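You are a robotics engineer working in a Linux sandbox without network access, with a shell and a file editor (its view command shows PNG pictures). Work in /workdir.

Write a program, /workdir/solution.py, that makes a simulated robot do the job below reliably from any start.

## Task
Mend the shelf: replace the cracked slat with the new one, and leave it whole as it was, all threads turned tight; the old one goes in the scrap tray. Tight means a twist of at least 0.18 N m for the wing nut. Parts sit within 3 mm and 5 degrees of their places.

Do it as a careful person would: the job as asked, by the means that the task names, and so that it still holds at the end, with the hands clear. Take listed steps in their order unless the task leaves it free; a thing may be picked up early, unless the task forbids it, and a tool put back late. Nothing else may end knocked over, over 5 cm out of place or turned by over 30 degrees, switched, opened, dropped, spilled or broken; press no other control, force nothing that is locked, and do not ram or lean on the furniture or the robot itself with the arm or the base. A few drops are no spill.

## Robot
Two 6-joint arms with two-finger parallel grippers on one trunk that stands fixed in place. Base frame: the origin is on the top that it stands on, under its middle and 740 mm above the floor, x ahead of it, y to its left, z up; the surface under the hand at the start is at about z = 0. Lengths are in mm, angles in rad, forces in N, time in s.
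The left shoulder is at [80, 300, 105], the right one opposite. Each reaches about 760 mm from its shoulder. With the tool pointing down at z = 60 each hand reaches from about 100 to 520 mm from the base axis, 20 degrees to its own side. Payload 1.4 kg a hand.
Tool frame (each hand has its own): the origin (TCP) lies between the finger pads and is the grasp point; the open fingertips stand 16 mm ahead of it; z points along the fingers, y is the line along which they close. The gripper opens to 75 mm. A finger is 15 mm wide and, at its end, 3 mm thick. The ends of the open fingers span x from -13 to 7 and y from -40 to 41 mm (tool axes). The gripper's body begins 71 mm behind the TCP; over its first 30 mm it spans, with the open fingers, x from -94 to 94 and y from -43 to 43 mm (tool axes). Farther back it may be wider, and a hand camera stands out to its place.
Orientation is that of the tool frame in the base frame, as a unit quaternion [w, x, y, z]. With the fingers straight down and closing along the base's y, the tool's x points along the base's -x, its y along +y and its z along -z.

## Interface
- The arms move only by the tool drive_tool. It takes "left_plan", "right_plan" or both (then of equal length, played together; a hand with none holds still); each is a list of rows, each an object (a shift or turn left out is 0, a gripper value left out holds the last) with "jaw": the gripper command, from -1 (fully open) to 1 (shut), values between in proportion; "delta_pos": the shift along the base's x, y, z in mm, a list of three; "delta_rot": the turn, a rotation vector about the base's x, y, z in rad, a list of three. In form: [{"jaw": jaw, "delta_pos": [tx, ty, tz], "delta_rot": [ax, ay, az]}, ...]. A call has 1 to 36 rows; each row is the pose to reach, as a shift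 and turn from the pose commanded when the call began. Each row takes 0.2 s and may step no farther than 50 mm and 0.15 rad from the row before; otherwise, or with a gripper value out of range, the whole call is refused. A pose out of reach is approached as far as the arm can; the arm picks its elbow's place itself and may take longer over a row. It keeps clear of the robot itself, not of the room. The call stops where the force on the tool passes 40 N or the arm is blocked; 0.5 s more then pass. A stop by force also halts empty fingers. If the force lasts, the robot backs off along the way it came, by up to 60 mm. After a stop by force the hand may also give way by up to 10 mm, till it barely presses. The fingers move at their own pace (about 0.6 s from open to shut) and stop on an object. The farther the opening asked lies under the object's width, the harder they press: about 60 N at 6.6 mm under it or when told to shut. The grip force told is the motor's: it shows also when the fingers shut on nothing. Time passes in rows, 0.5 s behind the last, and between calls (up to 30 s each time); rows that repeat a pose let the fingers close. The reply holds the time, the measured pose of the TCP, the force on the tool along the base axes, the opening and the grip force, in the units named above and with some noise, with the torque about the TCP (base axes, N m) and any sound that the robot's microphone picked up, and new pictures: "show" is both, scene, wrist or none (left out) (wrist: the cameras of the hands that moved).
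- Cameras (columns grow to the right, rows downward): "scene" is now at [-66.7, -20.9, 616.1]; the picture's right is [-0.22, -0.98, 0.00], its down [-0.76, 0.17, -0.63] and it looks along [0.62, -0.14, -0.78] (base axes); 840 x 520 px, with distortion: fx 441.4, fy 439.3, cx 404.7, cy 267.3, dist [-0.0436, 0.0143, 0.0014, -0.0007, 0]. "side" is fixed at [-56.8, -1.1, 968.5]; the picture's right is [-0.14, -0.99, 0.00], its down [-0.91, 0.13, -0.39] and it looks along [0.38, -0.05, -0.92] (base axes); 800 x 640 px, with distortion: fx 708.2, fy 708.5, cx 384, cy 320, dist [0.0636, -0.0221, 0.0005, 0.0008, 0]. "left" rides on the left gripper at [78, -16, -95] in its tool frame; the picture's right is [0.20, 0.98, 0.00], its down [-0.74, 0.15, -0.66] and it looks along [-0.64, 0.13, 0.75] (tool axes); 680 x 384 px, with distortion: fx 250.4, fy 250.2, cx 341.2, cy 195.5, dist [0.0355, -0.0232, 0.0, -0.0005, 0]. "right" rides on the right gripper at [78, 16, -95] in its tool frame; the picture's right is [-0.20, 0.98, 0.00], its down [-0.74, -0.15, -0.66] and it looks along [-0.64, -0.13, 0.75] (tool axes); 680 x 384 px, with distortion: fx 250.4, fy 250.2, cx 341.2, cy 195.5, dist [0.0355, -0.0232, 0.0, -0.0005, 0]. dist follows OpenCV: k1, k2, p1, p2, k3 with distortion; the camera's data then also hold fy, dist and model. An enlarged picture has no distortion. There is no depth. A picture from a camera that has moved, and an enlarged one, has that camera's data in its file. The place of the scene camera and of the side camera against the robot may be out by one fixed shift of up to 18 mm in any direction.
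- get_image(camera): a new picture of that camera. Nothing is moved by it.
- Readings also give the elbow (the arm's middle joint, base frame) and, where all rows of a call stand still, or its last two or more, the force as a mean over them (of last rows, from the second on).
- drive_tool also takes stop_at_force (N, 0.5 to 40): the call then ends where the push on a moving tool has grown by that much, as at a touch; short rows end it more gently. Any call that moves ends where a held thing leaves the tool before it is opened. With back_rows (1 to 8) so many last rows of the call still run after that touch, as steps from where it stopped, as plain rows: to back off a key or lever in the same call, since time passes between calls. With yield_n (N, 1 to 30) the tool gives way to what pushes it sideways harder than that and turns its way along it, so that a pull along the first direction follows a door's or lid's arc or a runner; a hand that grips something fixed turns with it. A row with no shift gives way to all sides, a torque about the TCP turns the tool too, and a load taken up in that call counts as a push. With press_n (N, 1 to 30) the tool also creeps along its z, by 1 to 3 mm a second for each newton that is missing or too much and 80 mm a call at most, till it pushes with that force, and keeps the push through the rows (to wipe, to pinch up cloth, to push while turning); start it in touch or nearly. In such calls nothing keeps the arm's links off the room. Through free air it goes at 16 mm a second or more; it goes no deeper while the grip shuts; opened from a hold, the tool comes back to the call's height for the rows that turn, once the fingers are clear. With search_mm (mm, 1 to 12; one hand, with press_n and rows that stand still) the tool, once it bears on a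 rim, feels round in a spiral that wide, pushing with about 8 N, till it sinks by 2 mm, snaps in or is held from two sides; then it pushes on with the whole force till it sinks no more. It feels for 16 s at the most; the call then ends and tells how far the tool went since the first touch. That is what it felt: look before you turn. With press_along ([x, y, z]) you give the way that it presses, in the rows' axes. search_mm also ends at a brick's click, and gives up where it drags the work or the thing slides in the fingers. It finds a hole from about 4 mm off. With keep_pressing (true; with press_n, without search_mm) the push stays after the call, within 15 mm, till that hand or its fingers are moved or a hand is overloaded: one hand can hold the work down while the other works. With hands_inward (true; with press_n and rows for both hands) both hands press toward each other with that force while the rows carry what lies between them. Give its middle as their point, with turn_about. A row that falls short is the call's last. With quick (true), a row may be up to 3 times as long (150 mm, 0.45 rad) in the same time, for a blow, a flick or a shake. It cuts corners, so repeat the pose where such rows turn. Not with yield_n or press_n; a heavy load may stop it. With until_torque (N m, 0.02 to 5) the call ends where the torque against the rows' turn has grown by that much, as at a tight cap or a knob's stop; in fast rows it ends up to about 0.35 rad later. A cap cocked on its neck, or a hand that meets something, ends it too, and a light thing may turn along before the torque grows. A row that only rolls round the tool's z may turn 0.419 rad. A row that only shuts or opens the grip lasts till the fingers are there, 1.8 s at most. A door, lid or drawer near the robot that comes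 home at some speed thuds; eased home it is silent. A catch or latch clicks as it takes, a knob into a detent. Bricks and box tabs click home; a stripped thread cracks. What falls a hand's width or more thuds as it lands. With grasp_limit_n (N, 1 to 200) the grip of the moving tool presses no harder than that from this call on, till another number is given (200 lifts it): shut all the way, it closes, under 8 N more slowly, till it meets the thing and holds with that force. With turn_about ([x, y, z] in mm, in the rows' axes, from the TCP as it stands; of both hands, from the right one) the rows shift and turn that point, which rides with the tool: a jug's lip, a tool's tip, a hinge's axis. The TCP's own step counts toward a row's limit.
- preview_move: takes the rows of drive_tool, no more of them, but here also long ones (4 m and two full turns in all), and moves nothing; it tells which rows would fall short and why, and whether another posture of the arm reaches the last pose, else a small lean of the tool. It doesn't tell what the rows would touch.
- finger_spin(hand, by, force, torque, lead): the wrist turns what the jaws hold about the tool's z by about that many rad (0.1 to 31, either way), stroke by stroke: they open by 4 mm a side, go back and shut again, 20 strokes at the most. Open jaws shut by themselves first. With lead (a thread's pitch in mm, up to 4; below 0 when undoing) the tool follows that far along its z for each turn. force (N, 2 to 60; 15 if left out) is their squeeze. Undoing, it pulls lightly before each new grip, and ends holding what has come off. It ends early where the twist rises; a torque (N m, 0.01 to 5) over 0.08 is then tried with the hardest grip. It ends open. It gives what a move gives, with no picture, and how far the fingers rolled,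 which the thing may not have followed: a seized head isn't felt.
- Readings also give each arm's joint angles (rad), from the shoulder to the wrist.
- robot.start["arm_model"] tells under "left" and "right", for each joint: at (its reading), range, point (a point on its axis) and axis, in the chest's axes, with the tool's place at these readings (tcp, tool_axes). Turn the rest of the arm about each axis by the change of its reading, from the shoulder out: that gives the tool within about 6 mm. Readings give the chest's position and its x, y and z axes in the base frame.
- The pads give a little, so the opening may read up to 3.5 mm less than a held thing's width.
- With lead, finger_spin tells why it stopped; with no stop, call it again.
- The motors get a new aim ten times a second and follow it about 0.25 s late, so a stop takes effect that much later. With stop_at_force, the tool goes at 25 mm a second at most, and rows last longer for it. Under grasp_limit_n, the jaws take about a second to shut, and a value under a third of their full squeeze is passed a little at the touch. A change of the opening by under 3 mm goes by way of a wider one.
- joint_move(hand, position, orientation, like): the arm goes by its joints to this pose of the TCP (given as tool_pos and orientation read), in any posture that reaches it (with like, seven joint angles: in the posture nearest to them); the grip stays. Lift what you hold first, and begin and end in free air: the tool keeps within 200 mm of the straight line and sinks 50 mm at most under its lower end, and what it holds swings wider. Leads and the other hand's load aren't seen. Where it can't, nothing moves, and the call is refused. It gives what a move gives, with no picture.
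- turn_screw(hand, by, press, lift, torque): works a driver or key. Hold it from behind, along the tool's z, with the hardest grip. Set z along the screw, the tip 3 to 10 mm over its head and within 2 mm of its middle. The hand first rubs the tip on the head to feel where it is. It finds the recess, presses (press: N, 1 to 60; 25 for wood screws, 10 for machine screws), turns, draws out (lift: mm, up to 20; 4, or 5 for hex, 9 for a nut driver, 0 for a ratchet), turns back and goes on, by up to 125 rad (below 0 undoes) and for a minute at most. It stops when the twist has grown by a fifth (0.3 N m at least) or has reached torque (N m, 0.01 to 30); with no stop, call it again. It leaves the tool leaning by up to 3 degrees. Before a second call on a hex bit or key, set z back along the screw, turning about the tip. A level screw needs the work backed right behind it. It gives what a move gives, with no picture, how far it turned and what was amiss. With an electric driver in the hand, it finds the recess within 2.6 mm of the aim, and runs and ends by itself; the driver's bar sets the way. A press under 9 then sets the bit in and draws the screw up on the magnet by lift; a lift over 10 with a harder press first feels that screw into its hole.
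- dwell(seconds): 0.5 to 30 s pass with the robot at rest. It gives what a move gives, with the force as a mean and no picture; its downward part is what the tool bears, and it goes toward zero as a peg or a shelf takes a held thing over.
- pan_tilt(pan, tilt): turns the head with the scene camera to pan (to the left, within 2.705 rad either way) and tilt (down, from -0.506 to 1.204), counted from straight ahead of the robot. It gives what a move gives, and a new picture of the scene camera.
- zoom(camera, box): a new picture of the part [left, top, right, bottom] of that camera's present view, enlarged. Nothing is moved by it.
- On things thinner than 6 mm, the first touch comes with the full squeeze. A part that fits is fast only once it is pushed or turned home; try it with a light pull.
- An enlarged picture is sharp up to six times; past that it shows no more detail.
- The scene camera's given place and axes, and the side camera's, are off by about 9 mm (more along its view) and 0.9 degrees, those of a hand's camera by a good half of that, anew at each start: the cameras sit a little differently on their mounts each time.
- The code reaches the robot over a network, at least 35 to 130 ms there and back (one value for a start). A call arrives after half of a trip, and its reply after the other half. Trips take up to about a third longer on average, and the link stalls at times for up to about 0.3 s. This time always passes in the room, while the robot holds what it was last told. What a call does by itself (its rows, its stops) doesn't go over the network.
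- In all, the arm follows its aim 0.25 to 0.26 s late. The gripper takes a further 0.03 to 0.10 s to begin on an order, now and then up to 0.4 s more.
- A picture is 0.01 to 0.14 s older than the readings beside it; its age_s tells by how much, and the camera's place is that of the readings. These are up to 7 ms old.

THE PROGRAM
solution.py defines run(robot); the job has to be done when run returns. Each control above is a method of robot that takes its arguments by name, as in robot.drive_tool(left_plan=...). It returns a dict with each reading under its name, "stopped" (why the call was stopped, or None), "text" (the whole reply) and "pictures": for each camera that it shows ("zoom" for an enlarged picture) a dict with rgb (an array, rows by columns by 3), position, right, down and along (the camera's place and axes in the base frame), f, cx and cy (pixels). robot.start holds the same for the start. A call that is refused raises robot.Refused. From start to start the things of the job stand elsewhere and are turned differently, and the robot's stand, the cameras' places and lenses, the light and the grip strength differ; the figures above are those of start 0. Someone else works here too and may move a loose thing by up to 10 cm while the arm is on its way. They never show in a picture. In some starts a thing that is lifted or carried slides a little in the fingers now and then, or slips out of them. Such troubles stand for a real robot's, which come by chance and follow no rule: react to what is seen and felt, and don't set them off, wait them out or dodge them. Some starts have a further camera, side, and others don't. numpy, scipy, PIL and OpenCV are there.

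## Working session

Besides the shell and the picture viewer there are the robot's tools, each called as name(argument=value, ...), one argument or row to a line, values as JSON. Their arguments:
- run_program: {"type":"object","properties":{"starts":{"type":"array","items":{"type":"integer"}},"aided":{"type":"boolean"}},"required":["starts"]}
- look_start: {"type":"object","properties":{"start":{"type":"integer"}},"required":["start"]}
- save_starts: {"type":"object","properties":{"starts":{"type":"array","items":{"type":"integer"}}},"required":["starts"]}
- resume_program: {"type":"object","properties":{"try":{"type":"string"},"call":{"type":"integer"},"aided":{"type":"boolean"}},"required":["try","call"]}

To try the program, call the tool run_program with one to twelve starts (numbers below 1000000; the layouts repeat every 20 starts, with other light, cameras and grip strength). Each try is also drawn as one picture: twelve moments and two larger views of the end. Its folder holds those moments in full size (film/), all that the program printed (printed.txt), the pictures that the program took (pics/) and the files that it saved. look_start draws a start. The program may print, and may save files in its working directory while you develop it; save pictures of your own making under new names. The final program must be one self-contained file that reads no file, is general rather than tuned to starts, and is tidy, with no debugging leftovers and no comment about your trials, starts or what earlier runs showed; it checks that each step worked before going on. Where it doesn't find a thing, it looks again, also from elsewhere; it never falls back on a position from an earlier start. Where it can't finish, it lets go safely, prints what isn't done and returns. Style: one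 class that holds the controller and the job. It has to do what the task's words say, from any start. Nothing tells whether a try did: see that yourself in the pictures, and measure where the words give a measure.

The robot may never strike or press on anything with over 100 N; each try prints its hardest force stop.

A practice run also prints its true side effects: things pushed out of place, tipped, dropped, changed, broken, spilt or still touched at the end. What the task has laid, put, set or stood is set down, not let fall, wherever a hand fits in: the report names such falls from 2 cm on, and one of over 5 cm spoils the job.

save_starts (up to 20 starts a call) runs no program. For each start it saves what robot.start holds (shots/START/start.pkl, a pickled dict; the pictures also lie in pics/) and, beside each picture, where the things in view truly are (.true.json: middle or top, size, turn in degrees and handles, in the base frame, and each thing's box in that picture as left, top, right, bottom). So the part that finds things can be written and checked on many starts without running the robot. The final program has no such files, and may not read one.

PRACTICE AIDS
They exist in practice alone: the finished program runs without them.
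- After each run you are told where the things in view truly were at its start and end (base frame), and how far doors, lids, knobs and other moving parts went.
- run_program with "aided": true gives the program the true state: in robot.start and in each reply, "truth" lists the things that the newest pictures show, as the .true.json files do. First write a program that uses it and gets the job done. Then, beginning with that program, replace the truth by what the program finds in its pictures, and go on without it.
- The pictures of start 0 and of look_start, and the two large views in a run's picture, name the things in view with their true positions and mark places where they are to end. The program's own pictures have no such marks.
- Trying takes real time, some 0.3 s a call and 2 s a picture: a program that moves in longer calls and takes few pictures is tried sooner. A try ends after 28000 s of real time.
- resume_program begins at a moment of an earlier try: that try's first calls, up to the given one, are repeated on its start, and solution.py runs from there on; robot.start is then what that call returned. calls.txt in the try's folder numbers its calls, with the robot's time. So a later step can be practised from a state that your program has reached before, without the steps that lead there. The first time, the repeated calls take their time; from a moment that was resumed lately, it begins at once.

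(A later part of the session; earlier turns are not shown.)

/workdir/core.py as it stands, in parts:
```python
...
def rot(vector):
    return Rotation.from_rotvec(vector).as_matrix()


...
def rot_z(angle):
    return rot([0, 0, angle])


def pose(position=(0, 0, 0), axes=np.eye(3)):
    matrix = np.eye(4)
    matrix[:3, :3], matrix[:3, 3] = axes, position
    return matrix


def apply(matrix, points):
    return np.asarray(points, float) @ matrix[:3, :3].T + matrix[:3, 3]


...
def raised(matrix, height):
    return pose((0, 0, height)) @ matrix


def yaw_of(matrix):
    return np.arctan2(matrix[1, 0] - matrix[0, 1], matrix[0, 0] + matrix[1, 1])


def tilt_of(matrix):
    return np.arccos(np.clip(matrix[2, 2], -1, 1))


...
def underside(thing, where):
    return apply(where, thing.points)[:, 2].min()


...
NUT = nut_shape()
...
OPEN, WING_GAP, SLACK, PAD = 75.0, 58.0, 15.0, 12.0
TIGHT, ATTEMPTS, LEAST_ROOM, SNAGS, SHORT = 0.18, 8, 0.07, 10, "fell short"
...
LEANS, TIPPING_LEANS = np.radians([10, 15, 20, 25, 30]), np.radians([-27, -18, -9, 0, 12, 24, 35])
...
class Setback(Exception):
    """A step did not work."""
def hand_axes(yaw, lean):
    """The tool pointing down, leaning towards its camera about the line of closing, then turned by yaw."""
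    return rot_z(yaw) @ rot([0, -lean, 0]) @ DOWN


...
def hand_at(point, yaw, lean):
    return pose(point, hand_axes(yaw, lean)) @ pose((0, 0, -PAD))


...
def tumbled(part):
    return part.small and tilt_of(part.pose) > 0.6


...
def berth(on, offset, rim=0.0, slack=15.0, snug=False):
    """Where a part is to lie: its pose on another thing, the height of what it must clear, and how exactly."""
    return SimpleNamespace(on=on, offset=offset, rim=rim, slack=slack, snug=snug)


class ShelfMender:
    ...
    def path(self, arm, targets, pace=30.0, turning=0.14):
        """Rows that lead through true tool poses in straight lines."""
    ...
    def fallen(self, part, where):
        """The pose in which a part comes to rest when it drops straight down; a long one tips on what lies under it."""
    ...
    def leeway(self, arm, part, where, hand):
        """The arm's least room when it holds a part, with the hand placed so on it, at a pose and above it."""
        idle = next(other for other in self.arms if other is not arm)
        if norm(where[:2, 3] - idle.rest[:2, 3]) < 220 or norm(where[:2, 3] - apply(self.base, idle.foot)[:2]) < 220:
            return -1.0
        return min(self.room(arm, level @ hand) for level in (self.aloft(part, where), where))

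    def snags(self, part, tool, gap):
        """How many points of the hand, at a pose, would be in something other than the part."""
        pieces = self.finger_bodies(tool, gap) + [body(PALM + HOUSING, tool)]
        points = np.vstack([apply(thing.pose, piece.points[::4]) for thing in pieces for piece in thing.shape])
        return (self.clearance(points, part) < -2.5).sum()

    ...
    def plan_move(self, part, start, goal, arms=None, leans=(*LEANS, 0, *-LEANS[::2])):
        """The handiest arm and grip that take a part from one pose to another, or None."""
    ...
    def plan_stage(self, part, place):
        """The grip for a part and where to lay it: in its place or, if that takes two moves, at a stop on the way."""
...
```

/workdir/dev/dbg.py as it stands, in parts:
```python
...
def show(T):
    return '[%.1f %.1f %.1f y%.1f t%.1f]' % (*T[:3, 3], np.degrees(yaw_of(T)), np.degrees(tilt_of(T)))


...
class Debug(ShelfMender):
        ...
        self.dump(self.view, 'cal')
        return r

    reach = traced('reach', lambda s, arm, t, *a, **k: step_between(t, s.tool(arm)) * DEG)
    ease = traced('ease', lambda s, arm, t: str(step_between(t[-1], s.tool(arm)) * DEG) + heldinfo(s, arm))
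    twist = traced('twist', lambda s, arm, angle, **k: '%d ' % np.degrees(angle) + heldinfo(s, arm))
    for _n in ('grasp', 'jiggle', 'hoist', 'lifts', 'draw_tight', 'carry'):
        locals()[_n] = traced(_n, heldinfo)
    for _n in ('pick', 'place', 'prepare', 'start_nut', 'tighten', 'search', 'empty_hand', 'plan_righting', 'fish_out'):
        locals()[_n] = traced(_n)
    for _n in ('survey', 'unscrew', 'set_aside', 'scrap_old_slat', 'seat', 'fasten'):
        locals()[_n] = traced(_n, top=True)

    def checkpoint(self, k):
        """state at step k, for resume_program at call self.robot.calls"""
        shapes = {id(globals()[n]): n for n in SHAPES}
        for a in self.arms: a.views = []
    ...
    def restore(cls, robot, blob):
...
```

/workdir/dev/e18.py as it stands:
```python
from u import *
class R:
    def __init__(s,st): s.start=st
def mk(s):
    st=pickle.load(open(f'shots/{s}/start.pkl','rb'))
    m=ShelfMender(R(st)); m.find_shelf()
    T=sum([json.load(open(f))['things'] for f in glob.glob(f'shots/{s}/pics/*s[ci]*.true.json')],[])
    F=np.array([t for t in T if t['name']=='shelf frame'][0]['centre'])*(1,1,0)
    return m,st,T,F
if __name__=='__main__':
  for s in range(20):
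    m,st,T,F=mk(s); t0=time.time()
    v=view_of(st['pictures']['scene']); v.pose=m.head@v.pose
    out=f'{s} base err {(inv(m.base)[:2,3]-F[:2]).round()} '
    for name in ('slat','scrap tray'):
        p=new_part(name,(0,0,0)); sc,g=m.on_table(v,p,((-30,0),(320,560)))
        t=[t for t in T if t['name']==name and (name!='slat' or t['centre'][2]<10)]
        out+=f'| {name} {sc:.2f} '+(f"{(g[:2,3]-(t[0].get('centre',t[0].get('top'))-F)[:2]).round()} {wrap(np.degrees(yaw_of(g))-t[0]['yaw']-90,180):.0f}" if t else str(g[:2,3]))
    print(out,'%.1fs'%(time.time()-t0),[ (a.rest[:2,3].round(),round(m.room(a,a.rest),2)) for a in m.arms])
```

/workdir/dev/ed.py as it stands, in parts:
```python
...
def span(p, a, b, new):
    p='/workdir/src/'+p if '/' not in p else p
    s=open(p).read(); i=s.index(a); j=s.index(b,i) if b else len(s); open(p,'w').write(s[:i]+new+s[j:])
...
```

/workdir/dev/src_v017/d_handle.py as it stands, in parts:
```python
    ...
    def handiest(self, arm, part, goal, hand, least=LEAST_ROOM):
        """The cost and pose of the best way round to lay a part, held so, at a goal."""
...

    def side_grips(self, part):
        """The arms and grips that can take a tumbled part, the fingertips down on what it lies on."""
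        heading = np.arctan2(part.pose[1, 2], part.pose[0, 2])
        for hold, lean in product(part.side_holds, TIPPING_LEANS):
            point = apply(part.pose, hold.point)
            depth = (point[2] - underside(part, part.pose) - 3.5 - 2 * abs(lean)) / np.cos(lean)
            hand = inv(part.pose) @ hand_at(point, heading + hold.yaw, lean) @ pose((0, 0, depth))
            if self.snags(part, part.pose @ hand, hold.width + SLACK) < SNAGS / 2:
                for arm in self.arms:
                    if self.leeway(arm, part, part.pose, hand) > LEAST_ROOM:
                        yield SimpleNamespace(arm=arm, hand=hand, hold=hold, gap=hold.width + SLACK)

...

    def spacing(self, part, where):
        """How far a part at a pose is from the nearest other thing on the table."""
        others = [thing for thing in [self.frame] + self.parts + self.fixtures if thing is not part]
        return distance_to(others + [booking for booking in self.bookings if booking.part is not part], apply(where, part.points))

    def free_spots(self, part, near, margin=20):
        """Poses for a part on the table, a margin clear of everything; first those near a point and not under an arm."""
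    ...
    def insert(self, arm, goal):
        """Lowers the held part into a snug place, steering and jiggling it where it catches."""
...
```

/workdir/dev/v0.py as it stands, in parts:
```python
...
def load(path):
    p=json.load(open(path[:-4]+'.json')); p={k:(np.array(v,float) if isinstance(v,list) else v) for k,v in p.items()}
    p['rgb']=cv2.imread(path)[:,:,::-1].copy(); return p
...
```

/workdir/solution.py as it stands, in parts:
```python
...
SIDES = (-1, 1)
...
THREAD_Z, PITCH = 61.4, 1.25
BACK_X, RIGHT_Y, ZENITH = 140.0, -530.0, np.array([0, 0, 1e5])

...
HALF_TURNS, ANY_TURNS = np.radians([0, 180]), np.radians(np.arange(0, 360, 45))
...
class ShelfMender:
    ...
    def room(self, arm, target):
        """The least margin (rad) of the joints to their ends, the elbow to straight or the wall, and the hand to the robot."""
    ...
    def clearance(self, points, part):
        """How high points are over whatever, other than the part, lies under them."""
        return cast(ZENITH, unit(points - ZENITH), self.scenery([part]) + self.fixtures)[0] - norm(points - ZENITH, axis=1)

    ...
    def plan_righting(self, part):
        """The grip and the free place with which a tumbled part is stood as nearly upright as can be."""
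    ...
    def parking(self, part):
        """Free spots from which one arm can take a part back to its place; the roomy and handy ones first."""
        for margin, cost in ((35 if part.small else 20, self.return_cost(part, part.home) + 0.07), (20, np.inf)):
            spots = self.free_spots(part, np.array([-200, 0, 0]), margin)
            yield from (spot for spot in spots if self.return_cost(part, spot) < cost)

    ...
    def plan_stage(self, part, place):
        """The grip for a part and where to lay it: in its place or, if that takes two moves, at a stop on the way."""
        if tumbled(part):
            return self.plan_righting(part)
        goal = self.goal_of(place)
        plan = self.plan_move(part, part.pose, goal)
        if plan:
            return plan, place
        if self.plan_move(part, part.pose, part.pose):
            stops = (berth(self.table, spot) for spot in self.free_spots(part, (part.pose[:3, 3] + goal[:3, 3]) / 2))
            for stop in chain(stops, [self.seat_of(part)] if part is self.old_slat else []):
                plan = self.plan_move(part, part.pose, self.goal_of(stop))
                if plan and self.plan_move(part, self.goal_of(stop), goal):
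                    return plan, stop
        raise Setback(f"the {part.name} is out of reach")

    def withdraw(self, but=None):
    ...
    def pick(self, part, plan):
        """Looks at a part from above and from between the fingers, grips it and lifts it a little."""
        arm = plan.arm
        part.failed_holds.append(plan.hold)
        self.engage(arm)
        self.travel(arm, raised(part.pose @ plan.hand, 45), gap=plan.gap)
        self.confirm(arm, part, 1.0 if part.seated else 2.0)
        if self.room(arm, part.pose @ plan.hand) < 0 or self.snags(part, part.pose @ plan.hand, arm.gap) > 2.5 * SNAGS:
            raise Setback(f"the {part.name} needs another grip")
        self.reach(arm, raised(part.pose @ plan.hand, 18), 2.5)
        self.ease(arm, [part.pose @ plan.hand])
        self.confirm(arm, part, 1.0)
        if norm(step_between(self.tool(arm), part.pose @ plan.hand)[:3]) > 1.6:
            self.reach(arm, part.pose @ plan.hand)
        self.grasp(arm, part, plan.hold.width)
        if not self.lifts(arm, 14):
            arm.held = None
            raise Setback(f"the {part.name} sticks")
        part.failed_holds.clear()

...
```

```bash
cd /workdir; cat dev/dry.py | head -60; ls dev/*.py | tr '\n' ' '; cat dev/build.sh
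```

```text
"""kinematic stand-in: whole job, no pictures; reports rows with little room. usage: dry.py trouble seed..."""
from e18 import *
import traceback
class Dry(ShelfMender):
    def reading(s,a): return a.now if hasattr(a,'now') else ShelfMender.reading(s,a)
    def opening(s,a): return a.gap or s.w-1
    def send(s,a,aims,gap=None,**o):
        a.gap=a.gap if gap is None else gap
        names=[f.name for f in traceback.extract_stack()[-6:-1]]
        for p,q in zip([a.aim]+aims,aims):
            d=step_between(p,q); assert norm(d[:3])<=50 and norm(d[3:])<=.15,(d,names)
        rs=[s.room(a,s.corrected(a,t)) for t in aims]; k=int(np.argmin(rs))
        if rs[k]<-.035: s.out.append(f'room {rs[k]:.2f} {a.name} {"/".join(names)} at {aims[k][:3,3].round()} {np.degrees(s.posture(a,aims[k]).angles).round()} row {k}/{len(aims)}')
        worst=0
        for t in aims[::2]:
            t=s.corrected(a,t)
            P=np.vstack([apply(t,[(x,y,z) for x in (-94,94) for y in (-45,45) for z in (-71,-110)]+[(0,40,16),(0,-40,16)])]+([apply(t@a.grip,a.held.points[::6])] if a.held else []))
            worst=max(worst,np.minimum(P[:,0]-146-0.75*P[:,2],s.lw-abs(P[:,1]-s.ly)).max())
        if worst>0: s.out.append(f'leaflet {worst:.0f} {"/".join(names)}')
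        a.now=a.aim=aims[-1]; s.rows+=len(aims)
        if a.held:
            a.held.pose=s.tool(a)@a.grip
            if 'carry' in names and not a.held.small and s.rng.random()<s.trouble/3:
                p=a.held; a.held=None; p.pose=s.fallen(p,aims[s.rng.integers(len(aims))//2]@a.grip); s.out.append(f'  (slip {p.name} {p.pose[:3,3].round()} t{np.degrees(tilt_of(p.pose)):.0f})'); raise Setback('slipped')
        if 'until_torque' in o and s.rng.random()<.3: a.held.pose=levelled(a.held.pose,54); return 'torque'
    def look(s,*a): return SimpleNamespace(placed=True)
    def calibrate_camera(s,a): return True
    def locate(s,a,p,prior,wider=None,loose=False):
        if traceback.extract_stack()[-2].name=='confirm' and p.pose[2,3]<2 and a.now[2,3]>45 and s.rng.random()<s.trouble:
            for _ in range(30):
                q=pose(rot_z(s.rng.uniform(0,7))@(s.rng.uniform(50,100),0,0))@p.pose@pose(axes=rot_z(s.rng.uniform(-.5,.5)))
                b,s.bookings=s.bookings,[]; ok=s.spacing(p,q)>3; s.bookings=b
                if ok: p.pose=q; s.out.append(f'  (moved {p.name} {q[:2,3].round()} {np.degrees(yaw_of(q)):.0f})'); return False
        return True
    def spot(s,a,p,place): return norm(p.pose[:2,3]-place[:2,3])<150
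    def overviews(s): return []
    def see_nut(s,a,n): n.pose=pose((*n.home[:2,3],min(n.pose[2,3],61.4)),rot_z(yaw_of(n.pose))); return True
    def torque(s,a): return 0
    def draw_tight(s,*a): return True
    def grasp(s,a,p,w): s.w=w; ShelfMender.grasp(s,a,p,w)
    def lifts(s,a,h):
        if traceback.extract_stack()[-2].name=='start_nut': return False
        s.ease(a,[raised(s.tool(a),h)]); return True
    def insert(s,a,g): s.ease(a,[g@inv(a.grip)])
    touch_down=insert
    def find_cracked_slat(s): s.engage(min(s.arms,key=lambda a:norm(apply(s.base,a.foot)))); s.old_slat=s.slats[1]
    def find_loose(s,name,home):
        p=new_part(name,home); t=[t for t in s.T if t['name']=='slat' and t['centre'][2]<10][0]
        p.pose=pose((5,380,0)) if name!='slat' else pose((t['centre']-s.F)*(1,1,0),rot_z(np.radians(t['yaw']+90)))
        s.parts.append(p); s.search(p); return p
import core
for seed in map(int,sys.argv[2:]):
    _,st,T,F=mk(seed%20); r=R(st); r.Refused=type('Refused',(Exception,),{}); m=Dry(r); m.T,m.F,m.out,m.rows,m.rng,m.trouble=T,F,[],0,np.random.default_rng(seed),float(sys.argv[1]); t0=time.time()
    for n in m.nuts: n.pose=raised(n.pose,5.5)
    if seed>=20:
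        for a in m.arms: a.errors[:len(ERROR_SIGMA)]=0.5*ERROR_SIGMA*m.rng.normal(size=len(ERROR_SIGMA))
    L=[t for t in T if t['name']=='leaflet'][0]; m.ly,m.lw=L['centre'][1]-F[1],max(L['size'])/2+15
    core.print=lambda t:m.out.append(t)
    try: m.mend()
    except Exception: m.out.append(traceback.format_exc()[-900:])
dev/dbg.py dev/dry.py dev/e1.py dev/e10.py dev/e11.py dev/e12.py dev/e13.py dev/e14.py dev/e15.py dev/e16.py dev/e17.py dev/e18.py dev/e19.py dev/e2.py dev/e20.py dev/e21.py dev/e22.py dev/e23.py dev/e24.py dev/e25.py dev/e26.py dev/e3.py dev/e30.py dev/e31.py dev/e32.py dev/e33.py dev/e34.py dev/e4.py dev/e40.py dev/e41.py dev/e42.py dev/e43.py dev/e44.py dev/e45.py dev/e5.py dev/e50.py dev/e51.py dev/e52.py dev/e53.py dev/e54.py dev/e55.py dev/e56.py dev/e57.py dev/e58.py dev/e6.py dev/e60.py dev/e61.py dev/e62.py dev/e63.py dev/e64.py dev/e65.py dev/e7.py dev/e8.py dev/e9.py dev/ed.py dev/empty.py dev/final_v019.py dev/jig.py dev/marg.py dev/mont.py dev/old_search.py dev/p1.py dev/p12.py dev/p13.py dev/p14.py dev/p15.py dev/p2.py dev/shares.py dev/show.py dev/tile.py dev/tr.py dev/u.py dev/v0.py dev/x1.py dev/x2.py dev/x_drop.py dev/x_long.py dev/x_prev.py #!/bin/bash
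# build.sh [debug-file]: concatenates src into core.py (final) and solution.py (with debug tail if given)
cd /workdir; cat src/[a-z]_*.py > core.py; cat core.py "$@" > solution.py; python3 -m py_compile solution.py
```

```bash
cd /workdir; sed -n 150,220p dev/dbg.py; cat dev/e18.py; cat dev/x_drop.py; cat dev/x_long.py; python3 - <<'E'
import json,glob,numpy as np
for s in range(20):
    f=sorted(glob.glob(f'shots/{s}/pics/*scene*.true.json'))
    d=json.load(open(f[0])); d=d if isinstance(d,list) else d.get('things',d)
    F=[t for t in d if t['name']=='shelf frame'][0]['centre']
    for t in d:
        if t['name']=='leaflet':
            a=np.radians(t['yaw']+90); c=np.array(t['centre'])-F
            front=lambda y: c[0]-t['size'][1]/2/np.cos(a)-(y-c[1])*np.tan(a)
            print(s,F[:2],c[:2],t['size'],t['yaw']+90,[round(front(y)) for y in (-150,0,150)])
E
```

```text
    def checkpoint(self, k):
        """state at step k, for resume_program at call self.robot.calls"""
        shapes = {id(globals()[n]): n for n in SHAPES}
        for a in self.arms: a.views = []

        class P(pickle.Pickler):
            def persistent_id(s, o): return shapes.get(id(o))
        with open(f'cp{k:02d}_call{self.robot.calls}.pkl', 'wb') as f:
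            P(f).dump(dict({a: b for a, b in self.__dict__.items() if a not in ('robot', 'view', 'raw')}, _calls=self.robot.calls))
        self.say('== checkpoint', k)

    @classmethod
    def restore(cls, robot, blob):
        import io

        class U(pickle.Unpickler):
            def persistent_load(s, n): return globals()[n]
        self = cls.__new__(cls)
        self.__dict__.update(U(io.BytesIO(blob)).load())
        self.robot = Tap(robot, self)
        self.robot.calls = self._calls
        self.skip, self.op = self.op, 0
        self.readings.update({k: v for k, v in robot.start.items() if k != 'pictures'})
        return self


def run(robot):
    Debug(robot).mend()
from u import *
class R:
    def __init__(s,st): s.start=st
def mk(s):
    st=pickle.load(open(f'shots/{s}/start.pkl','rb'))
    m=ShelfMender(R(st)); m.find_shelf()
    T=sum([json.load(open(f))['things'] for f in glob.glob(f'shots/{s}/pics/*s[ci]*.true.json')],[])
    F=np.array([t for t in T if t['name']=='shelf frame'][0]['centre'])*(1,1,0)
    return m,st,T,F
if __name__=='__main__':
  for s in range(20):
    m,st,T,F=mk(s); t0=time.time()
    v=view_of(st['pictures']['scene']); v.pose=m.head@v.pose
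    out=f'{s} base err {(inv(m.base)[:2,3]-F[:2]).round()} '
    for name in ('slat','scrap tray'):
        p=new_part(name,(0,0,0)); sc,g=m.on_table(v,p,((-30,0),(320,560)))
        t=[t for t in T if t['name']==name and (name!='slat' or t['centre'][2]<10)]
        out+=f'| {name} {sc:.2f} '+(f"{(g[:2,3]-(t[0].get('centre',t[0].get('top'))-F)[:2]).round()} {wrap(np.degrees(yaw_of(g))-t[0]['yaw']-90,180):.0f}" if t else str(g[:2,3]))
    print(out,'%.1fs'%(time.time()-t0),[ (a.rest[:2,3].round(),round(m.room(a,a.rest),2)) for a in m.arms])

class Enough(Exception): pass


class Dropper(Debug):
    armed = False

    def send(self, arm, aims, gap=None, **o):
        if self.readings['time'] > self.limit: raise Enough
        if self.armed and arm.held is not None:
            self.armed = False
            k = self.rng.integers(1, len(aims) + 1) if self.where == 'hoist' else self.rng.integers(1, 5)
            super().send(arm, aims[:k])
            part, arm.held = arm.held, None
            self.say('!! DROP', self.where, part.name, self.about(part))
            super().send(arm, [arm.aim] * 2, gap=self.opening(arm) + 6)
            arm.held = part
            return super().send(arm, aims[k:] + [aims[-1]] * 3, gap=0)
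        return super().send(arm, aims, gap, **o)

    def maybe(self, where, arm):
        p = self.force if self.force is not None else (0.1 if arm.held.small else 0.06)
        if self.rng.random() < p and self.drops < 9:
            self.armed, self.where, self.force, self.drops = True, where, 0.0, self.drops + 1

    def hoist(self, arm):
        self.maybe('hoist', arm); super().hoist(arm)

    def carry(self, arm, goal):
        self.maybe('carry', arm); super().carry(arm, goal)

    def set_aside(self, part):
        self.force = None
        super().set_aside(part)
        if part.small and not hasattr(part, 'tested'):
            part.tested, self.force = True, 0.75
            self.move(part, berth(self.table, levelled(part.pose)))
            super().set_aside(part)
        self.force = None

    def fasten_nuts(self): raise Enough


def run(robot):
    m = Dropper(robot)
    m.rng, m.drops, m.force, m.limit = np.random.default_rng(int(abs(sum(robot.start['left_tool_pos'])) * 100)), 0, None, 2300
    try: m.mend()
    except Enough: print('enough')

class Enough(Exception): pass


class Dropper(Debug):
    armed = False

    def send(self, arm, aims, gap=None, **o):
        if self.readings['time'] > self.limit: raise Enough
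        if self.armed and arm.held is not None:
            self.armed = False
            k = self.rng.integers(1, len(aims) + 1) if self.where == 'hoist' else self.rng.integers(1, max(3, min(12, len(aims) - 9)))
            super().send(arm, aims[:k])
            part, arm.held = arm.held, None
            self.say('!! DROP', self.where, part.name, self.about(part))
            super().send(arm, (aims[k:] + [aims[-1]] * 2)[:2] if self.rng.random() < 0.6 else [arm.aim] * 2, gap=self.opening(arm) + 6)
            arm.held = part
            return super().send(arm, [arm.aim] * 3, gap=0)
        return super().send(arm, aims, gap, **o)

    def pick(self, part, plan):
        self.where = None
        super().pick(part, plan)
        if not part.small and self.drops < 2 and self.rng.random() < (0.95, 0.5)[self.drops]:
            self.where = 'hoist' if self.rng.random() < (0.5 if part.pose[2, 3] > 22 else 0.15) else 'carry'

    def maybe(self, where):
        if self.where == where:
            self.armed, self.drops = True, self.drops + 1

    def hoist(self, arm):
        self.maybe('hoist'); super().hoist(arm)

    def carry(self, arm, goal):
        self.maybe('carry'); super().carry(arm, goal)

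    def checkpoint(self, k):
        self.drops = 0; super().checkpoint(k)

    def put_back_battens_and_collars(self):
        for part in self.battens[::-1]: self.seat(part)
        raise Enough


def run(robot):
    m = Dropper(robot)
    m.rng, m.drops, m.where, m.limit = np.random.default_rng(int(abs(sum(robot.start['left_tool_pos'])) * 100)), 0, None, 2300
    try: m.mend()
    except Enough: print('enough')
0 [328.0, -97.0] [257.  28.] [420.0, 193.0, 265.0] -2.0 [154, 159, 165]
1 [328.0, 3.0] [256.  -9.] [420.0, 193.0, 265.0] 0.0 [160, 160, 160]
2 [378.0, -147.0] [251.  -9.] [420.0, 193.0, 265.0] -5.0 [142, 155, 168]
3 [378.0, -47.0] [246. -24.] [420.0, 193.0, 265.0] 3.0 [156, 148, 140]
4 [378.0, 153.0] [246.  23.] [420.0, 193.0, 265.0] 6.0 [167, 151, 136]
5 [378.0, -147.0] [250.  57.] [420.0, 193.0, 265.0] 4.0 [168, 157, 147]
6 [278.0, -47.0] [242. -81.] [420.0, 193.0, 265.0] -5.0 [139, 152, 165]
7 [378.0, -47.0] [253.   3.] [420.0, 193.0, 265.0] 2.0 [162, 157, 151]
8 [378.0, 53.0] [ 257. -103.] [420.0, 193.0, 265.0] 2.0 [162, 157, 152]
9 [378.0, -47.0] [255.  33.] [420.0, 193.0, 265.0] 1.0 [162, 159, 156]
10 [278.0, -47.0] [256.  31.] [420.0, 193.0, 265.0] 3.0 [169, 161, 153]
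11 [378.0, 3.0] [250. -33.] [420.0, 193.0, 265.0] 5.0 [163, 150, 137]
12 [378.0, -47.0] [256.  32.] [420.0, 193.0, 265.0] -4.0 [147, 157, 168]
13 [378.0, -47.0] [251. -18.] [420.0, 193.0, 265.0] 0.0 [154, 154, 154]
14 [378.0, -47.0] [244.  29.] [420.0, 193.0, 265.0] -2.0 [141, 146, 152]
15 [278.0, -47.0] [259.  10.] [420.0, 193.0, 265.0] 4.0 [173, 163, 152]
16 [378.0, -47.0] [253.  79.] [420.0, 193.0, 265.0] 4.0 [172, 162, 151]
17 [378.0, -47.0] [258. -33.] [420.0, 193.0, 265.0] -4.0 [153, 164, 174]
18 [378.0, 3.0] [248. -87.] [420.0, 193.0, 265.0] 2.0 [154, 148, 143]
19 [378.0, -97.0] [265.  20.] [420.0, 193.0, 265.0] -2.0 [163, 168, 173]
```

```bash
cd /workdir; cat dev/u.py; grep -l "batten slipped" runs/01[2-9]_*/printed.txt | grep -v 016 | tr '\n' ' '; for f in $(grep -l "batten slipped" runs/01[2-8]_*/log.txt | grep -v 016); do echo $f; grep -A14 "batten slipped" $f | grep -m1 "choose\|fit" | cut -c1-170; done; echo; for f in runs/016_*/log.txt; do grep -A14 "batten slipped" $f | grep "choose.*True" | sed 's/.*true/true/' ; done | tr '\n' ';'
```

```text
import sys,pickle,time,json,glob,os
sys.path.insert(0,'/workdir')
from core import *
np.set_printoptions(suppress=True,precision=2,linewidth=170)
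def toolpose(r,h):
    q=r[h+'_orientation'];return pose(r[h+'_tool_pos'],Rotation.from_quat([*q[1:],q[0]]).as_matrix())
def fingers(T,gap): return [body(FINGERS[s],T@pose((0,s*gap/2,0))) for s in SIDES]
def shelf():
    B=[body(FRAME,pose())]+[body(OLD_SLAT if y==-33 else SLAT,pose((0,y,20))) for y in SLAT_YS]
    for s in SIDES: B+=[body(BATTEN,pose((s*94,0,32))),body(COLLAR,pose((s*94,0,46))),body(NUT,pose((s*94,0,54)))]
    return B
TB=body(TABLE,pose())
def overlay(v,subj,others,sc=1,spacing=4,gamma=1):
    im=cv2.resize((255*(v.rgb[:,:,::-1]/255)**gamma).astype(np.uint8),None,fx=sc,fy=sc,interpolation=cv2.INTER_CUBIC)
    P,_,_=visible_edges(v,subj,others,spacing)
    for u in (project(v,P)+.5)*sc-.5: cv2.circle(im,(int(round(u[0]*16)),int(round(u[1]*16))),10,(0,255,0),-1,cv2.LINE_AA,4)
    return im
def tile(ims,cols,w,out='/workdir/dev/t.png'):
    ims=[cv2.resize(i,(w,int(i.shape[0]*w/i.shape[1])),interpolation=cv2.INTER_AREA) for i in ims]
    H=max(i.shape[0] for i in ims);ims=[np.pad(i,((0,H-i.shape[0]),(0,0),(0,0))) for i in ims]
    while len(ims)%cols: ims.append(ims[0]*0)
    cv2.imwrite(out,np.vstack([np.hstack(ims[i:i+cols]) for i in range(0,len(ims),cols)]))
def loadpic(path):
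    p=json.load(open(path[:-4]+'.json')); p={k:(np.array(v,float) if isinstance(v,list) else v) for k,v in p.items()}
    p['rgb']=cv2.imread(path)[:,:,::-1].copy(); return p
def loadv(path):
    d=pickle.load(open(glob.glob(path)[0],'rb'));v=SimpleNamespace(**d);v.raw=cv2.imdecode(d['rgb'],1);v.rgb=cv2.GaussianBlur(v.raw.astype(np.float32),(0,0),.8)
    v.bodies=[body(FRAME,pose(),seated=True,name='FRAME')]+[body(globals()[n],T,seated=s,name=n) for n,T,s in d['parts']]
    v.hand=[b for T,g in d['hands'] for b in fingers(T,g)+[body(PALM,T)]]
    return v
runs/015_start66/printed.txt runs/015_start73/printed.txt runs/015_start99/printed.txt runs/017_start101/printed.txt runs/019_start141/printed.txt runs/019_start143/printed.txt runs/019_start148/printed.txt runs/015_start66/log.txt
416 1130s     choose v118 batten True 0.97/176 0.97/177 guess [-188.3 1.2 0.0 y11.9 t0.0] [-184.0 3.9 0.4 y9.2 t0.0] true [-183.    4.    0.] y9 t180
runs/015_start73/log.txt
348 896s     choose v106 batten False 0.83/111 0.80/108 0.78/100 guess [-93.9 0.3 32.0 y0.1 t0.0] [-94.2 1.2 77.7 y0.1 t0.8] true [-94.   0.  32.] y0 t0
runs/015_start99/log.txt
521 1339s     choose v155 batten True 0.99/175 0.99/175 guess [-241.3 98.4 0.0 y0.1 t0.0] [-239.6 97.2 0.4 y-0.8 t0.1] true [-238.   97.    0.] y-1 t0
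runs/017_start101/log.txt
382 938s     fit v120 batten True 0.79/112 0.80/116 [-94.6 -1.6 32.4 y-0.0 t0.1] true [-94.   0.  32.] y0 t0

true [ 21. -18.  32.] y0 t0;true [74. -5. 32.] y0 t0;true [-15.  -1.  32.] y-1 t0;true [-37.  17.  32.] y0 t0;true [-42. 252.   0.] y90 t0;true [-166.   61.    0.] y1 t0;true [-204.   13.    0.] y-4 t0;true [-204.   13.    0.] y-4 t0;true [-103. -213.    0.] y-84 t0;true [-103. -213.    0.] y-84 t0;true [ -82. -210.    0.] y270 t0;true [ -82. -210.    0.] y270 t0;true [-233.  115.    0.] y-1 t0;true [-242.   24.    0.] y-3 t0;true [-51. -18.  32.] y-1 t180;true [-51. -21.  32.] y0 t180;true [-163.   -2.    0.] y1 t180;true [-179.   19.    0.] y-9 t180;true [-179.   19.    0.] y-9 t180;true [-182.    1.    0.] y-2 t0;true [-182.    1.    0.] y-2 t0;true [-17. -23.  32.] y0 t0;true [37. -7. 32.] y0 t0;true [-43. -20.  32.] y-3 t180;true [-240.    0.    0.] y0 t0;true [93.  1. 32.] y0 t0;true [-61.  22.  32.] y0 t0;true [ 9.  7. 32.] y-1 t0;true [ 5.  9. 32.] y-1 t0;true [95. -1. 32.] y0 t0;true [-234.   10.    0.] y0 t0;true [94. -1. 32.] y0 t0;true [-67.  13.  32.] y0 t0;true [  1. -25.  32.] y0 t0;true [ -3. -28.  32.] y0 t0;true [-242.    0.    0.] y-1 t0;
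```

```bash
cd /workdir; cat > dev/e70.py <<'E'
import sys,pickle,time,io
exec(open('core.py').read()); exec(open('dev/dbg.py').read())
class R:
    start={}; Refused=Exception
def load(run,cp):
    import glob
    m=Debug.restore(R(),open(glob.glob(f'runs/{run}/cp{cp:02d}_*')[0],'rb').read()); m.say=lambda *a:None
    return m
if __name__=='__main__':
    m=load('017_start103',9)
    b=m.battens[1]; b.seated=False
    for x,z,r in ((124,19,0),(128,19,0),(138,17,0),(138,17,12),(138,17,25),(144,7,0)):
        b.pose=pose((x,-1,z),rot_z(0.035)@rot((0,np.radians(r),0)))@pose((0,0,-7))
        out=[]
        for arm in m.arms:
            for h in b.holds:
                for lean in (*LEANS,0,*-LEANS[::2]):
                    hand=hand_at(h.point,h.yaw,lean); room=m.leeway(arm,b,b.pose,hand)
                    if room>LEAST_ROOM:
                        out.append((arm.name[0],h.point[1],round(np.degrees(h.yaw)),round(np.degrees(lean)),round(room,2),[int(m.snags(b,b.pose@hand,g)) for g in (43,34)])); break
        print(x,z,r,m.plan_move(b,b.pose,b.pose) is not None,[tuple(map(str,o)) for o in out])
E
python3 dev/e70.py
```

```text
124 19 0 False [('r', '0.0', '-90', '-20', '0.15', '[44, 39]'), ('r', '-35.0', '90', '30', '0.11', '[28, 36]'), ('r', '-35.0', '-90', '-20', '0.17', '[35, 40]'), ('r', '35.0', '-90', '-20', '0.08', '[46, 40]'), ('r', '-80.0', '90', '25', '0.08', '[35, 36]'), ('r', '-80.0', '-90', '-20', '0.16', '[39, 34]'), ('l', '80.0', '90', '-20', '0.07', '[40, 38]')]
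128 19 0 False [('r', '0.0', '-90', '-20', '0.14', '[40, 20]'), ('r', '-35.0', '90', '30', '0.08', '[42, 22]'), ('r', '-35.0', '-90', '-20', '0.15', '[38, 19]'), ('r', '35.0', '-90', '-20', '0.08', '[40, 35]'), ('r', '-80.0', '90', '30', '0.11', '[47, 8]'), ('r', '-80.0', '-90', '-20', '0.14', '[46, 4]'), ('l', '80.0', '90', '-20', '0.07', '[37, 39]')]
138 17 0 False [('r', '0.0', '-90', '-20', '0.08', '[68, 34]'), ('r', '-35.0', '-90', '-20', '0.1', '[78, 41]'), ('r', '35.0', '-90', '-30', '0.12', '[134, 94]'), ('r', '-80.0', '-90', '-20', '0.09', '[89, 53]'), ('l', '80.0', '90', '-20', '0.08', '[41, 11]')]
138 17 12 False []
138 17 25 False []
144 7 0 False [('r', '0.0', '-90', '-30', '0.17', '[321, 283]'), ('r', '-35.0', '-90', '-30', '0.19', '[328, 294]'), ('r', '35.0', '-90', '-30', '0.12', '[309, 271]'), ('r', '-80.0', '-90', '-30', '0.16', '[306, 278]'), ('l', '80.0', '90', '-20', '0.09', '[139, 98]')]
```

```bash
cd /workdir; cat > dev/e71.py <<'E'
exec(open('dev/e70.py').read().split("if __name__")[0])
run=sys.argv[1]
m=load(run,4); rng=np.random.default_rng(1)
for part in (m.nuts[1],m.collars[1]):
    home=part.pose
    for x in (-150,-123,123,135,144):
        row=''
        for y in (-90,-40,0,40,90):
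            for att in [np.eye(3)]+([part.tumbles[-1],part.tumbles[0]] if part.shape is NUT else []):
                ax=rot_z(rng.uniform(0,6.3))@att
                part.pose=m.fallen(part,pose((x,y,50),ax)@pose((0,0,-0.4*part.size[2])))
                try: m.plan_stage(part,berth(m.table,pose((-200,-60,0)))); row+='+'
                except Setback: row+='.'
            row+=' '
        print(part.name,x,row,flush=True)
    part.pose=pose((-200,100,0))
E
time python3 dev/e71.py 017_start103 & python3 dev/e71.py 017_start111 > /tmp/b.txt; wait; cat /tmp/b.txt
```

```text
wing nut -150 +++ +++ +++ +++ +++ 
wing nut -123 .+. +++ +++ +++ +++ 
wing nut 123 ..+ ++. ..+ .+. .+. 
wing nut 135 +.+ +++ +++ +.+ +.. 
wing nut 144 +++ +++ +.+ +++ ... 
collar -150 + + + + + 
collar -123 + + + + + 
collar 123 . . . . . 
collar 135 + + + + + 
collar 144 + + + + + 
wing nut -150 +++ +++ +++ +++ +++ 
wing nut -123 .+. +++ +++ +++ +++ 
wing nut 123 ..+ ++. ..+ .+. .+. 
wing nut 135 +.+ +++ +++ ++. +.. 
wing nut 144 +++ +++ +.. +++ +.. 
collar -150 + + + + + 
collar -123 + + + + + 
collar 123 . . . + . 
collar 135 + + + + + 
collar 144 + + + + + 
real	1m28.277s
user	1m27.060s
sys	0m0.068s
```

```bash
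cd /workdir; cat dev/ed.py; grep -n "def side_grips\|def plan_stage\|def mislaid\|def pick\|def grasp\|def follow_held\|def opening_for" src/*.py; cp -r src dev/src_v019; python3 - <<'E'
import sys; sys.path.insert(0,'dev'); from ed import *
span(D,'    def side_grips','    def spacing','''    def rescue_grips(self, part):
        """The arms and grips that can take a part that has tumbled or lies wedged, even if the fingers must rub on something."""
        heading = np.arctan2(part.pose[1, 2], part.pose[0, 2]) if tumbled(part) else yaw_of(part.pose)
        for hold, lean in product(part.side_holds if tumbled(part) else part.holds, TIPPING_LEANS):
            point = apply(part.pose, hold.point)
            depth = (point[2] - underside(part, part.pose) - 3.5 - 2 * abs(lean)) / np.cos(lean) if tumbled(part) else 0
            hand = inv(part.pose) @ hand_at(point, heading + hold.yaw, lean) @ pose((0, 0, depth))
            arms = [arm for arm in self.arms if self.leeway(arm, part, part.pose, hand) > LEAST_ROOM / 2]
            for arm, spared in product(arms, (0, 7)):
                gap = hold.width + SLACK - spared
                snags = self.snags(part, part.pose @ hand, gap)
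                cost = 0.1 * (max(snags, 4) + spared) + 0.005 * norm(hold.point[:2]) + 0.05 * (arm is not self.working)
                cost += 2 * sum(hold is failed for failed in part.failed_holds)
                if snags < 9 * SNAGS:
                    yield SimpleNamespace(cost=cost, arm=arm, hand=hand, hold=hold, gap=gap)

    def plan_rescue(self, part):
        """The grip and the free place with which a tumbled or wedged part is stood as nearly upright as can be."""
        options = []
        for plan in self.rescue_grips(part):
            attitudes = [hand_axes(0, lean) @ plan.hand[:3, :3].T for lean in TIPPING_LEANS] if tumbled(part) else [np.eye(3)]
            options += [(plan, pose(axes=axes)) for axes in attitudes]
        spots = list(islice(self.free_spots(part, part.pose[:3, 3], 40 if part.small else 20), 30))
        for plan, attitude in sorted(options, key=lambda option: option[0].cost + tilt_of(option[1])):
            for spot in spots:
                goal = raised(spot @ attitude, -underside(part, attitude))
                if self.handiest(plan.arm, part, goal, plan.hand)[0] < np.inf:
                    return plan, berth(self.table, goal)
        raise Setback(f"the {part.name} lies where it cannot be gripped")

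''')
E
grep -n "def spacing" -B3 src/d_handle.py
```

```text
def sub(p, a, b):
    p='/workdir/src/'+p if '/' not in p else p
    s=open(p).read(); assert s.count(a)==1,(p,a,s.count(a)); open(p,'w').write(s.replace(a,b))
def span(p, a, b, new):
    p='/workdir/src/'+p if '/' not in p else p
    s=open(p).read(); i=s.index(a); j=s.index(b,i) if b else len(s); open(p,'w').write(s[:i]+new+s[j:])
A,B,C,D,E,F='a_geom.py b_ctrl.py c_look.py d_handle.py e_nut.py f_job.py'.split()
src/b_ctrl.py:198:    def follow_held(self, arm, stopped):
src/c_look.py:167:    def mislaid(self, part, place):
src/d_handle.py:34:    def opening_for(self, part, tool, width):
src/d_handle.py:65:    def side_grips(self, part):
src/d_handle.py:117:    def plan_stage(self, part, place):
src/d_handle.py:161:    def grasp(self, arm, part, width):
src/d_handle.py:193:    def pick(self, part, plan):
92-                    return plan, berth(self.table, goal)
93-        raise Setback(f"the {part.name} lies where it cannot be gripped")
94-
95:    def spacing(self, part, where):
```

```bash
cd /workdir; python3 - <<'E'
import sys; sys.path.insert(0,'dev'); from ed import *
span(D,'    def rescue_grips','    def spacing','''    def blocked(self, part, tool, gap):
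        """Whether the hand cannot get down to a pose, even by sliding a little along what it rubs on."""
        tips = apply(tool, [(x, s * (gap / 2 + 1), 16) for x in (-4, 3) for s in SIDES])
        slid = [tool] + [pose(rot_z(turn) @ (5, 0, 2)) @ tool for turn in ANY_TURNS[::2]]
        return self.clearance(tips, part).min() < -8 or all(self.snags(part, option, gap) >= SNAGS for option in slid)

    def rescue_grips(self, part):
        """The arms and grips that can take a part that has tumbled or lies wedged; those that rub on something cost more."""
        heading = np.arctan2(part.pose[1, 2], part.pose[0, 2]) if tumbled(part) else yaw_of(part.pose)
        for hold, lean, spared in product(part.side_holds if tumbled(part) else part.holds, TIPPING_LEANS, (0, 7)):
            point, gap = apply(part.pose, hold.point), hold.width + SLACK - spared
            depth = (point[2] - underside(part, part.pose) - 3.5 - 2 * abs(lean)) / np.cos(lean) if tumbled(part) else 0
            hand = inv(part.pose) @ hand_at(point, heading + hold.yaw, lean) @ pose((0, 0, depth))
            for arm in self.arms:
                if self.leeway(arm, part, part.pose, hand) > LEAST_ROOM / 2 and not self.blocked(part, part.pose @ hand, gap):
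                    cramp = self.snags(part, part.pose @ hand, gap) + spared
                    cost = (cramp >= SNAGS / 2) * (1.2 + 0.03 * cramp) + 0.003 * norm(hold.point[:2]) + 0.05 * (arm is not self.working)
                    cost += 0.5 * sum(hold is failed for failed in part.failed_holds)
                    yield SimpleNamespace(cost=cost, arm=arm, hand=hand, hold=hold, gap=gap)

    def plan_rescue(self, part):
        """The grip and the free place with which a tumbled or wedged part is stood as nearly upright as can be."""
        options = []
        for plan in self.rescue_grips(part):
            attitudes = [hand_axes(0, lean) @ plan.hand[:3, :3].T for lean in TIPPING_LEANS] if tumbled(part) else [np.eye(3)]
            options += [(plan, pose(axes=axes)) for axes in attitudes]
        spots = list(islice(self.free_spots(part, part.pose[:3, 3], 40 if part.small else 20), 8 if part.small else 30))
        for plan, attitude in sorted(options, key=lambda option: option[0].cost + tilt_of(option[1])):
            for spot in spots:
                goal = raised(spot @ attitude, -underside(part, attitude))
                if self.handiest(plan.arm, part, goal, plan.hand)[0] < np.inf:
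                    return plan, berth(self.table, goal)
        raise Setback(f"the {part.name} lies where it cannot be gripped")

''')
sub(D,'return self.plan_righting(part)','return self.plan_rescue(part)')
sub(D,'''        raise Setback(f"the {part.name} is out of reach")
''','''        return self.plan_rescue(part)
''')
sub(D,'''        if self.room(arm, part.pose @ plan.hand) < 0 or self.snags(part, part.pose @ plan.hand, arm.gap) > 2.5 * SNAGS:
''','''        tool = part.pose @ plan.hand
        if self.room(arm, tool) < 0 or (self.snags(part, tool, arm.gap) > 2.5 * SNAGS and self.blocked(part, tool, arm.gap)):
''')
sub(A,'BACK_X, RIGHT_Y, ZENITH = 140.0','BACK_X, RIGHT_Y, ZENITH = 146.0')
sub('dev/dbg.py',"'plan_righting'","'plan_rescue'")
E
dev/build.sh; cp dev/final_v019.py solution.py
cat > dev/e72.py <<'E'
exec(open('dev/e70.py').read().split("if __name__")[0])
for run in sys.argv[1:]:
    m=load(run,9)
    b=m.battens[1]; b.seated=False
    for x,z,r in ((124,19,0),(128,19,0),(138,17,14),(140,13,25),(144,7,0)):
        b.pose=pose((x,-1,z),rot_z(0.02)@rot((0,np.radians(r),0)))@pose((0,0,-7)); t0=time.time()
        try:
            p,pl=m.plan_stage(b,berth(m.table,next(m.parking(b)))); T=b.pose@p.hand
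            print(run,x,z,r,p.arm.name,p.hold.point,round(np.degrees(p.hold.yaw)),'zaxis',T[:3,2].round(2).tolist(),p.gap,'snags',m.snags(b,T,p.gap),'room %.2f'%m.room(p.arm,T),show(pl.offset),'%.0fs'%(time.time()-t0))
        except Setback as e: print(run,x,z,r,e,'%.0fs'%(time.time()-t0))
E
python3 dev/e71.py 017_start103 > /tmp/b.txt & python3 dev/e72.py 017_start103 017_start111 017_start104 017_start102; wait; cat /tmp/b.txt
```

```text
017_start103 124 19 0 the batten lies where it cannot be gripped 3s
017_start103 128 19 0 right [  0. -80.   8.] 90 zaxis [-0.01, 0.42, -0.91] 34.0 snags 15 room 0.29 [-190.0 0.0 0.0 y0.0 t0.0] 1s
017_start103 138 17 14 the batten lies where it cannot be gripped 3s
017_start103 140 13 25 the batten lies where it cannot be gripped 3s
017_start103 144 7 0 the batten lies where it cannot be gripped 3s
017_start111 124 19 0 the batten lies where it cannot be gripped 3s
017_start111 128 19 0 right [  0. -80.   8.] 90 zaxis [-0.01, 0.5, -0.87] 34.0 snags 18 room 0.27 [-165.0 0.0 0.0 y0.0 t0.0] 1s
017_start111 138 17 14 the batten lies where it cannot be gripped 3s
017_start111 140 13 25 the batten lies where it cannot be gripped 3s
017_start111 144 7 0 the batten lies where it cannot be gripped 3s
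017_start104 124 19 0 the batten lies where it cannot be gripped 3s
017_start104 128 19 0 left [0. 0. 8.] -90 zaxis [0.01, -0.26, -0.97] 34.0 snags 18 room 0.31 [-190.0 -25.0 0.0 y0.0 t0.0] 1s
017_start104 138 17 14 left [ 0. 80.  8.] -90 zaxis [0.0, -0.21, -0.98] 36.0 snags 23 room 0.33 [60.0 275.0 0.0 y90.0 t0.0] 2s
017_start104 140 13 25 the batten lies where it cannot be gripped 2s
017_start104 144 7 0 the batten lies where it cannot be gripped 3s
017_start102 124 19 0 the batten lies where it cannot be gripped 3s
017_start102 128 19 0 right [0. 0. 8.] 90 zaxis [-0.01, 0.42, -0.91] 34.0 snags 18 room 0.33 [-190.0 0.0 0.0 y0.0 t0.0] 1s
017_start102 138 17 14 right [ 0. 80.  8.] -90 zaxis [-0.01, 0.31, -0.95] 36.0 snags 28 room 0.19 [-165.0 -25.0 0.0 y0.0 t0.0] 2s
017_start102 140 13 25 the batten lies where it cannot be gripped 2s
017_start102 144 7 0 the batten lies where it cannot be gripped 3s
wing nut -150 +++ +++ +++ +++ +++ 
wing nut -123 .+. +++ +++ +++ +++ 
wing nut 123 .++ +++ .++ .++ .++ 
wing nut 135 +.+ +++ +++ +++ +++ 
wing nut 144 +++ +++ +++ +++ +++ 
collar -150 + + + + + 
collar -123 + + + + + 
collar 123 + . + + . 
collar 135 + + + + + 
collar 144 + + + + + 
```

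```bash
cd /workdir; cat > dev/e73.py <<'E'
exec(open('dev/e70.py').read().split("if __name__")[0])
m=load(sys.argv[1],9)
b=m.battens[1]; b.seated=False
for x,z,r in ((124,19,0),(138,17,14),(144,7,0)):
    b.pose=pose((x,-1,z),rot_z(0.035)@rot((0,np.radians(r),0)))@pose((0,0,-7)); print(x,z,r)
    for arm,h,lean in product(m.arms,b.holds,np.radians([-27,-18,-9,24,35,45])):
        T=hand_at(apply(b.pose,h.point),yaw_of(b.pose)+h.yaw,lean); room=m.leeway(arm,b,b.pose,inv(b.pose)@T)
        if room>0.035:
            gap=36; tips = apply(T, [(x, s * (gap / 2 + 1), 16) for x in (-4, 3) for s in SIDES])
            print('  ',arm.name,h.point[1],round(np.degrees(h.yaw)),round(np.degrees(lean)),'%.2f'%room,'tips %.1f'%m.clearance(tips,b).min(),[int(m.snags(b,pose(d)@T,gap)) for d in ((0,0,0),(-5,0,2),(5,0,2))])
E
python3 dev/e73.py 017_start103
```

```text
124 19 0
   right 0.0 90 35 0.12 tips -17.0 [45, 39, 29]
   right 0.0 90 45 0.24 tips -16.9 [86, 76, 67]
   right 0.0 -90 -27 0.18 tips -17.4 [44, 44, 22]
   right 0.0 -90 -18 0.13 tips -17.0 [40, 45, 19]
   right -35.0 90 35 0.17 tips -17.0 [44, 36, 31]
   right -35.0 90 45 0.26 tips -16.9 [71, 61, 56]
   right -35.0 -90 -27 0.26 tips -17.4 [42, 41, 23]
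   right -35.0 -90 -18 0.15 tips -17.0 [38, 38, 18]
   right 35.0 90 35 0.04 tips -5.0 [41, 35, 48]
   right 35.0 90 45 0.21 tips -4.9 [84, 73, 84]
   right 35.0 -90 -27 0.10 tips -5.4 [42, 48, 35]
   right 35.0 -90 -18 0.08 tips -5.0 [39, 44, 34]
   right -80.0 90 24 0.06 tips -16.9 [34, 24, 1]
   right -80.0 90 35 0.18 tips -17.0 [48, 30, 18]
   right -80.0 90 45 0.26 tips -16.9 [67, 48, 35]
   right -80.0 -90 -27 0.22 tips -17.4 [44, 34, 10]
   right -80.0 -90 -18 0.14 tips -17.0 [39, 30, 3]
   right -80.0 -90 -9 0.04 tips -16.6 [38, 29, 2]
   right 80.0 90 45 0.13 tips -16.9 [83, 66, 80]
   left 0.0 -90 45 0.13 tips -16.9 [70, 64, 52]
   left 35.0 -90 45 0.21 tips -4.9 [68, 59, 68]
   left 80.0 90 -27 0.09 tips -17.4 [44, 41, 40]
   left 80.0 90 -18 0.06 tips -17.0 [40, 38, 37]
   left 80.0 -90 35 0.15 tips -17.0 [35, 33, 35]
   left 80.0 -90 45 0.28 tips -16.9 [49, 38, 52]
138 17 14
   right 0.0 90 45 0.15 tips -9.9 [96, 64, 121]
   right 0.0 -90 -27 0.16 tips -10.4 [95, 19, 128]
   right -35.0 90 35 0.06 tips -11.6 [60, 28, 77]
   right -35.0 90 45 0.18 tips -11.5 [94, 58, 118]
   right -35.0 -90 -27 0.18 tips -12.1 [110, 24, 139]
   right -35.0 -90 -18 0.05 tips -11.8 [39, 7, 73]
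   right 35.0 90 45 0.11 tips -8.3 [88, 62, 115]
   right 35.0 -90 -27 0.11 tips -8.8 [84, 12, 117]
   right -80.0 90 35 0.08 tips -13.7 [66, 36, 88]
   right -80.0 90 45 0.18 tips -13.6 [94, 55, 116]
   right -80.0 -90 -27 0.15 tips -14.2 [122, 49, 158]
   right -80.0 -90 -18 0.05 tips -13.9 [53, 16, 85]
   left 35.0 -90 45 0.12 tips -8.3 [74, 46, 89]
   left 80.0 90 -27 0.10 tips -6.6 [31, 20, 63]
   left 80.0 90 -18 0.08 tips -6.2 [19, 17, 34]
   left 80.0 -90 45 0.21 tips -6.2 [49, 40, 64]
144 7 0
   right 0.0 90 45 0.12 tips -27.5 [223, 166, 231]
   right 0.0 -90 -27 0.13 tips -28.1 [261, 181, 278]
   right -35.0 90 45 0.15 tips -29.1 [217, 161, 225]
   right -35.0 -90 -27 0.16 tips -29.7 [271, 193, 283]
   right 35.0 90 45 0.08 tips -25.9 [214, 158, 229]
   right 35.0 -90 -27 0.08 tips -26.4 [245, 171, 265]
   right -80.0 90 35 0.05 tips -31.3 [153, 107, 182]
   right -80.0 90 45 0.15 tips -31.2 [189, 140, 214]
   right -80.0 -90 -27 0.13 tips -31.8 [258, 190, 297]
   left 35.0 -90 45 0.09 tips -25.9 [180, 133, 192]
   left 80.0 90 -27 0.10 tips -24.2 [166, 107, 198]
   left 80.0 90 -18 0.06 tips -23.8 [93, 46, 130]
   left 80.0 -90 45 0.19 tips -23.9 [122, 87, 151]
```

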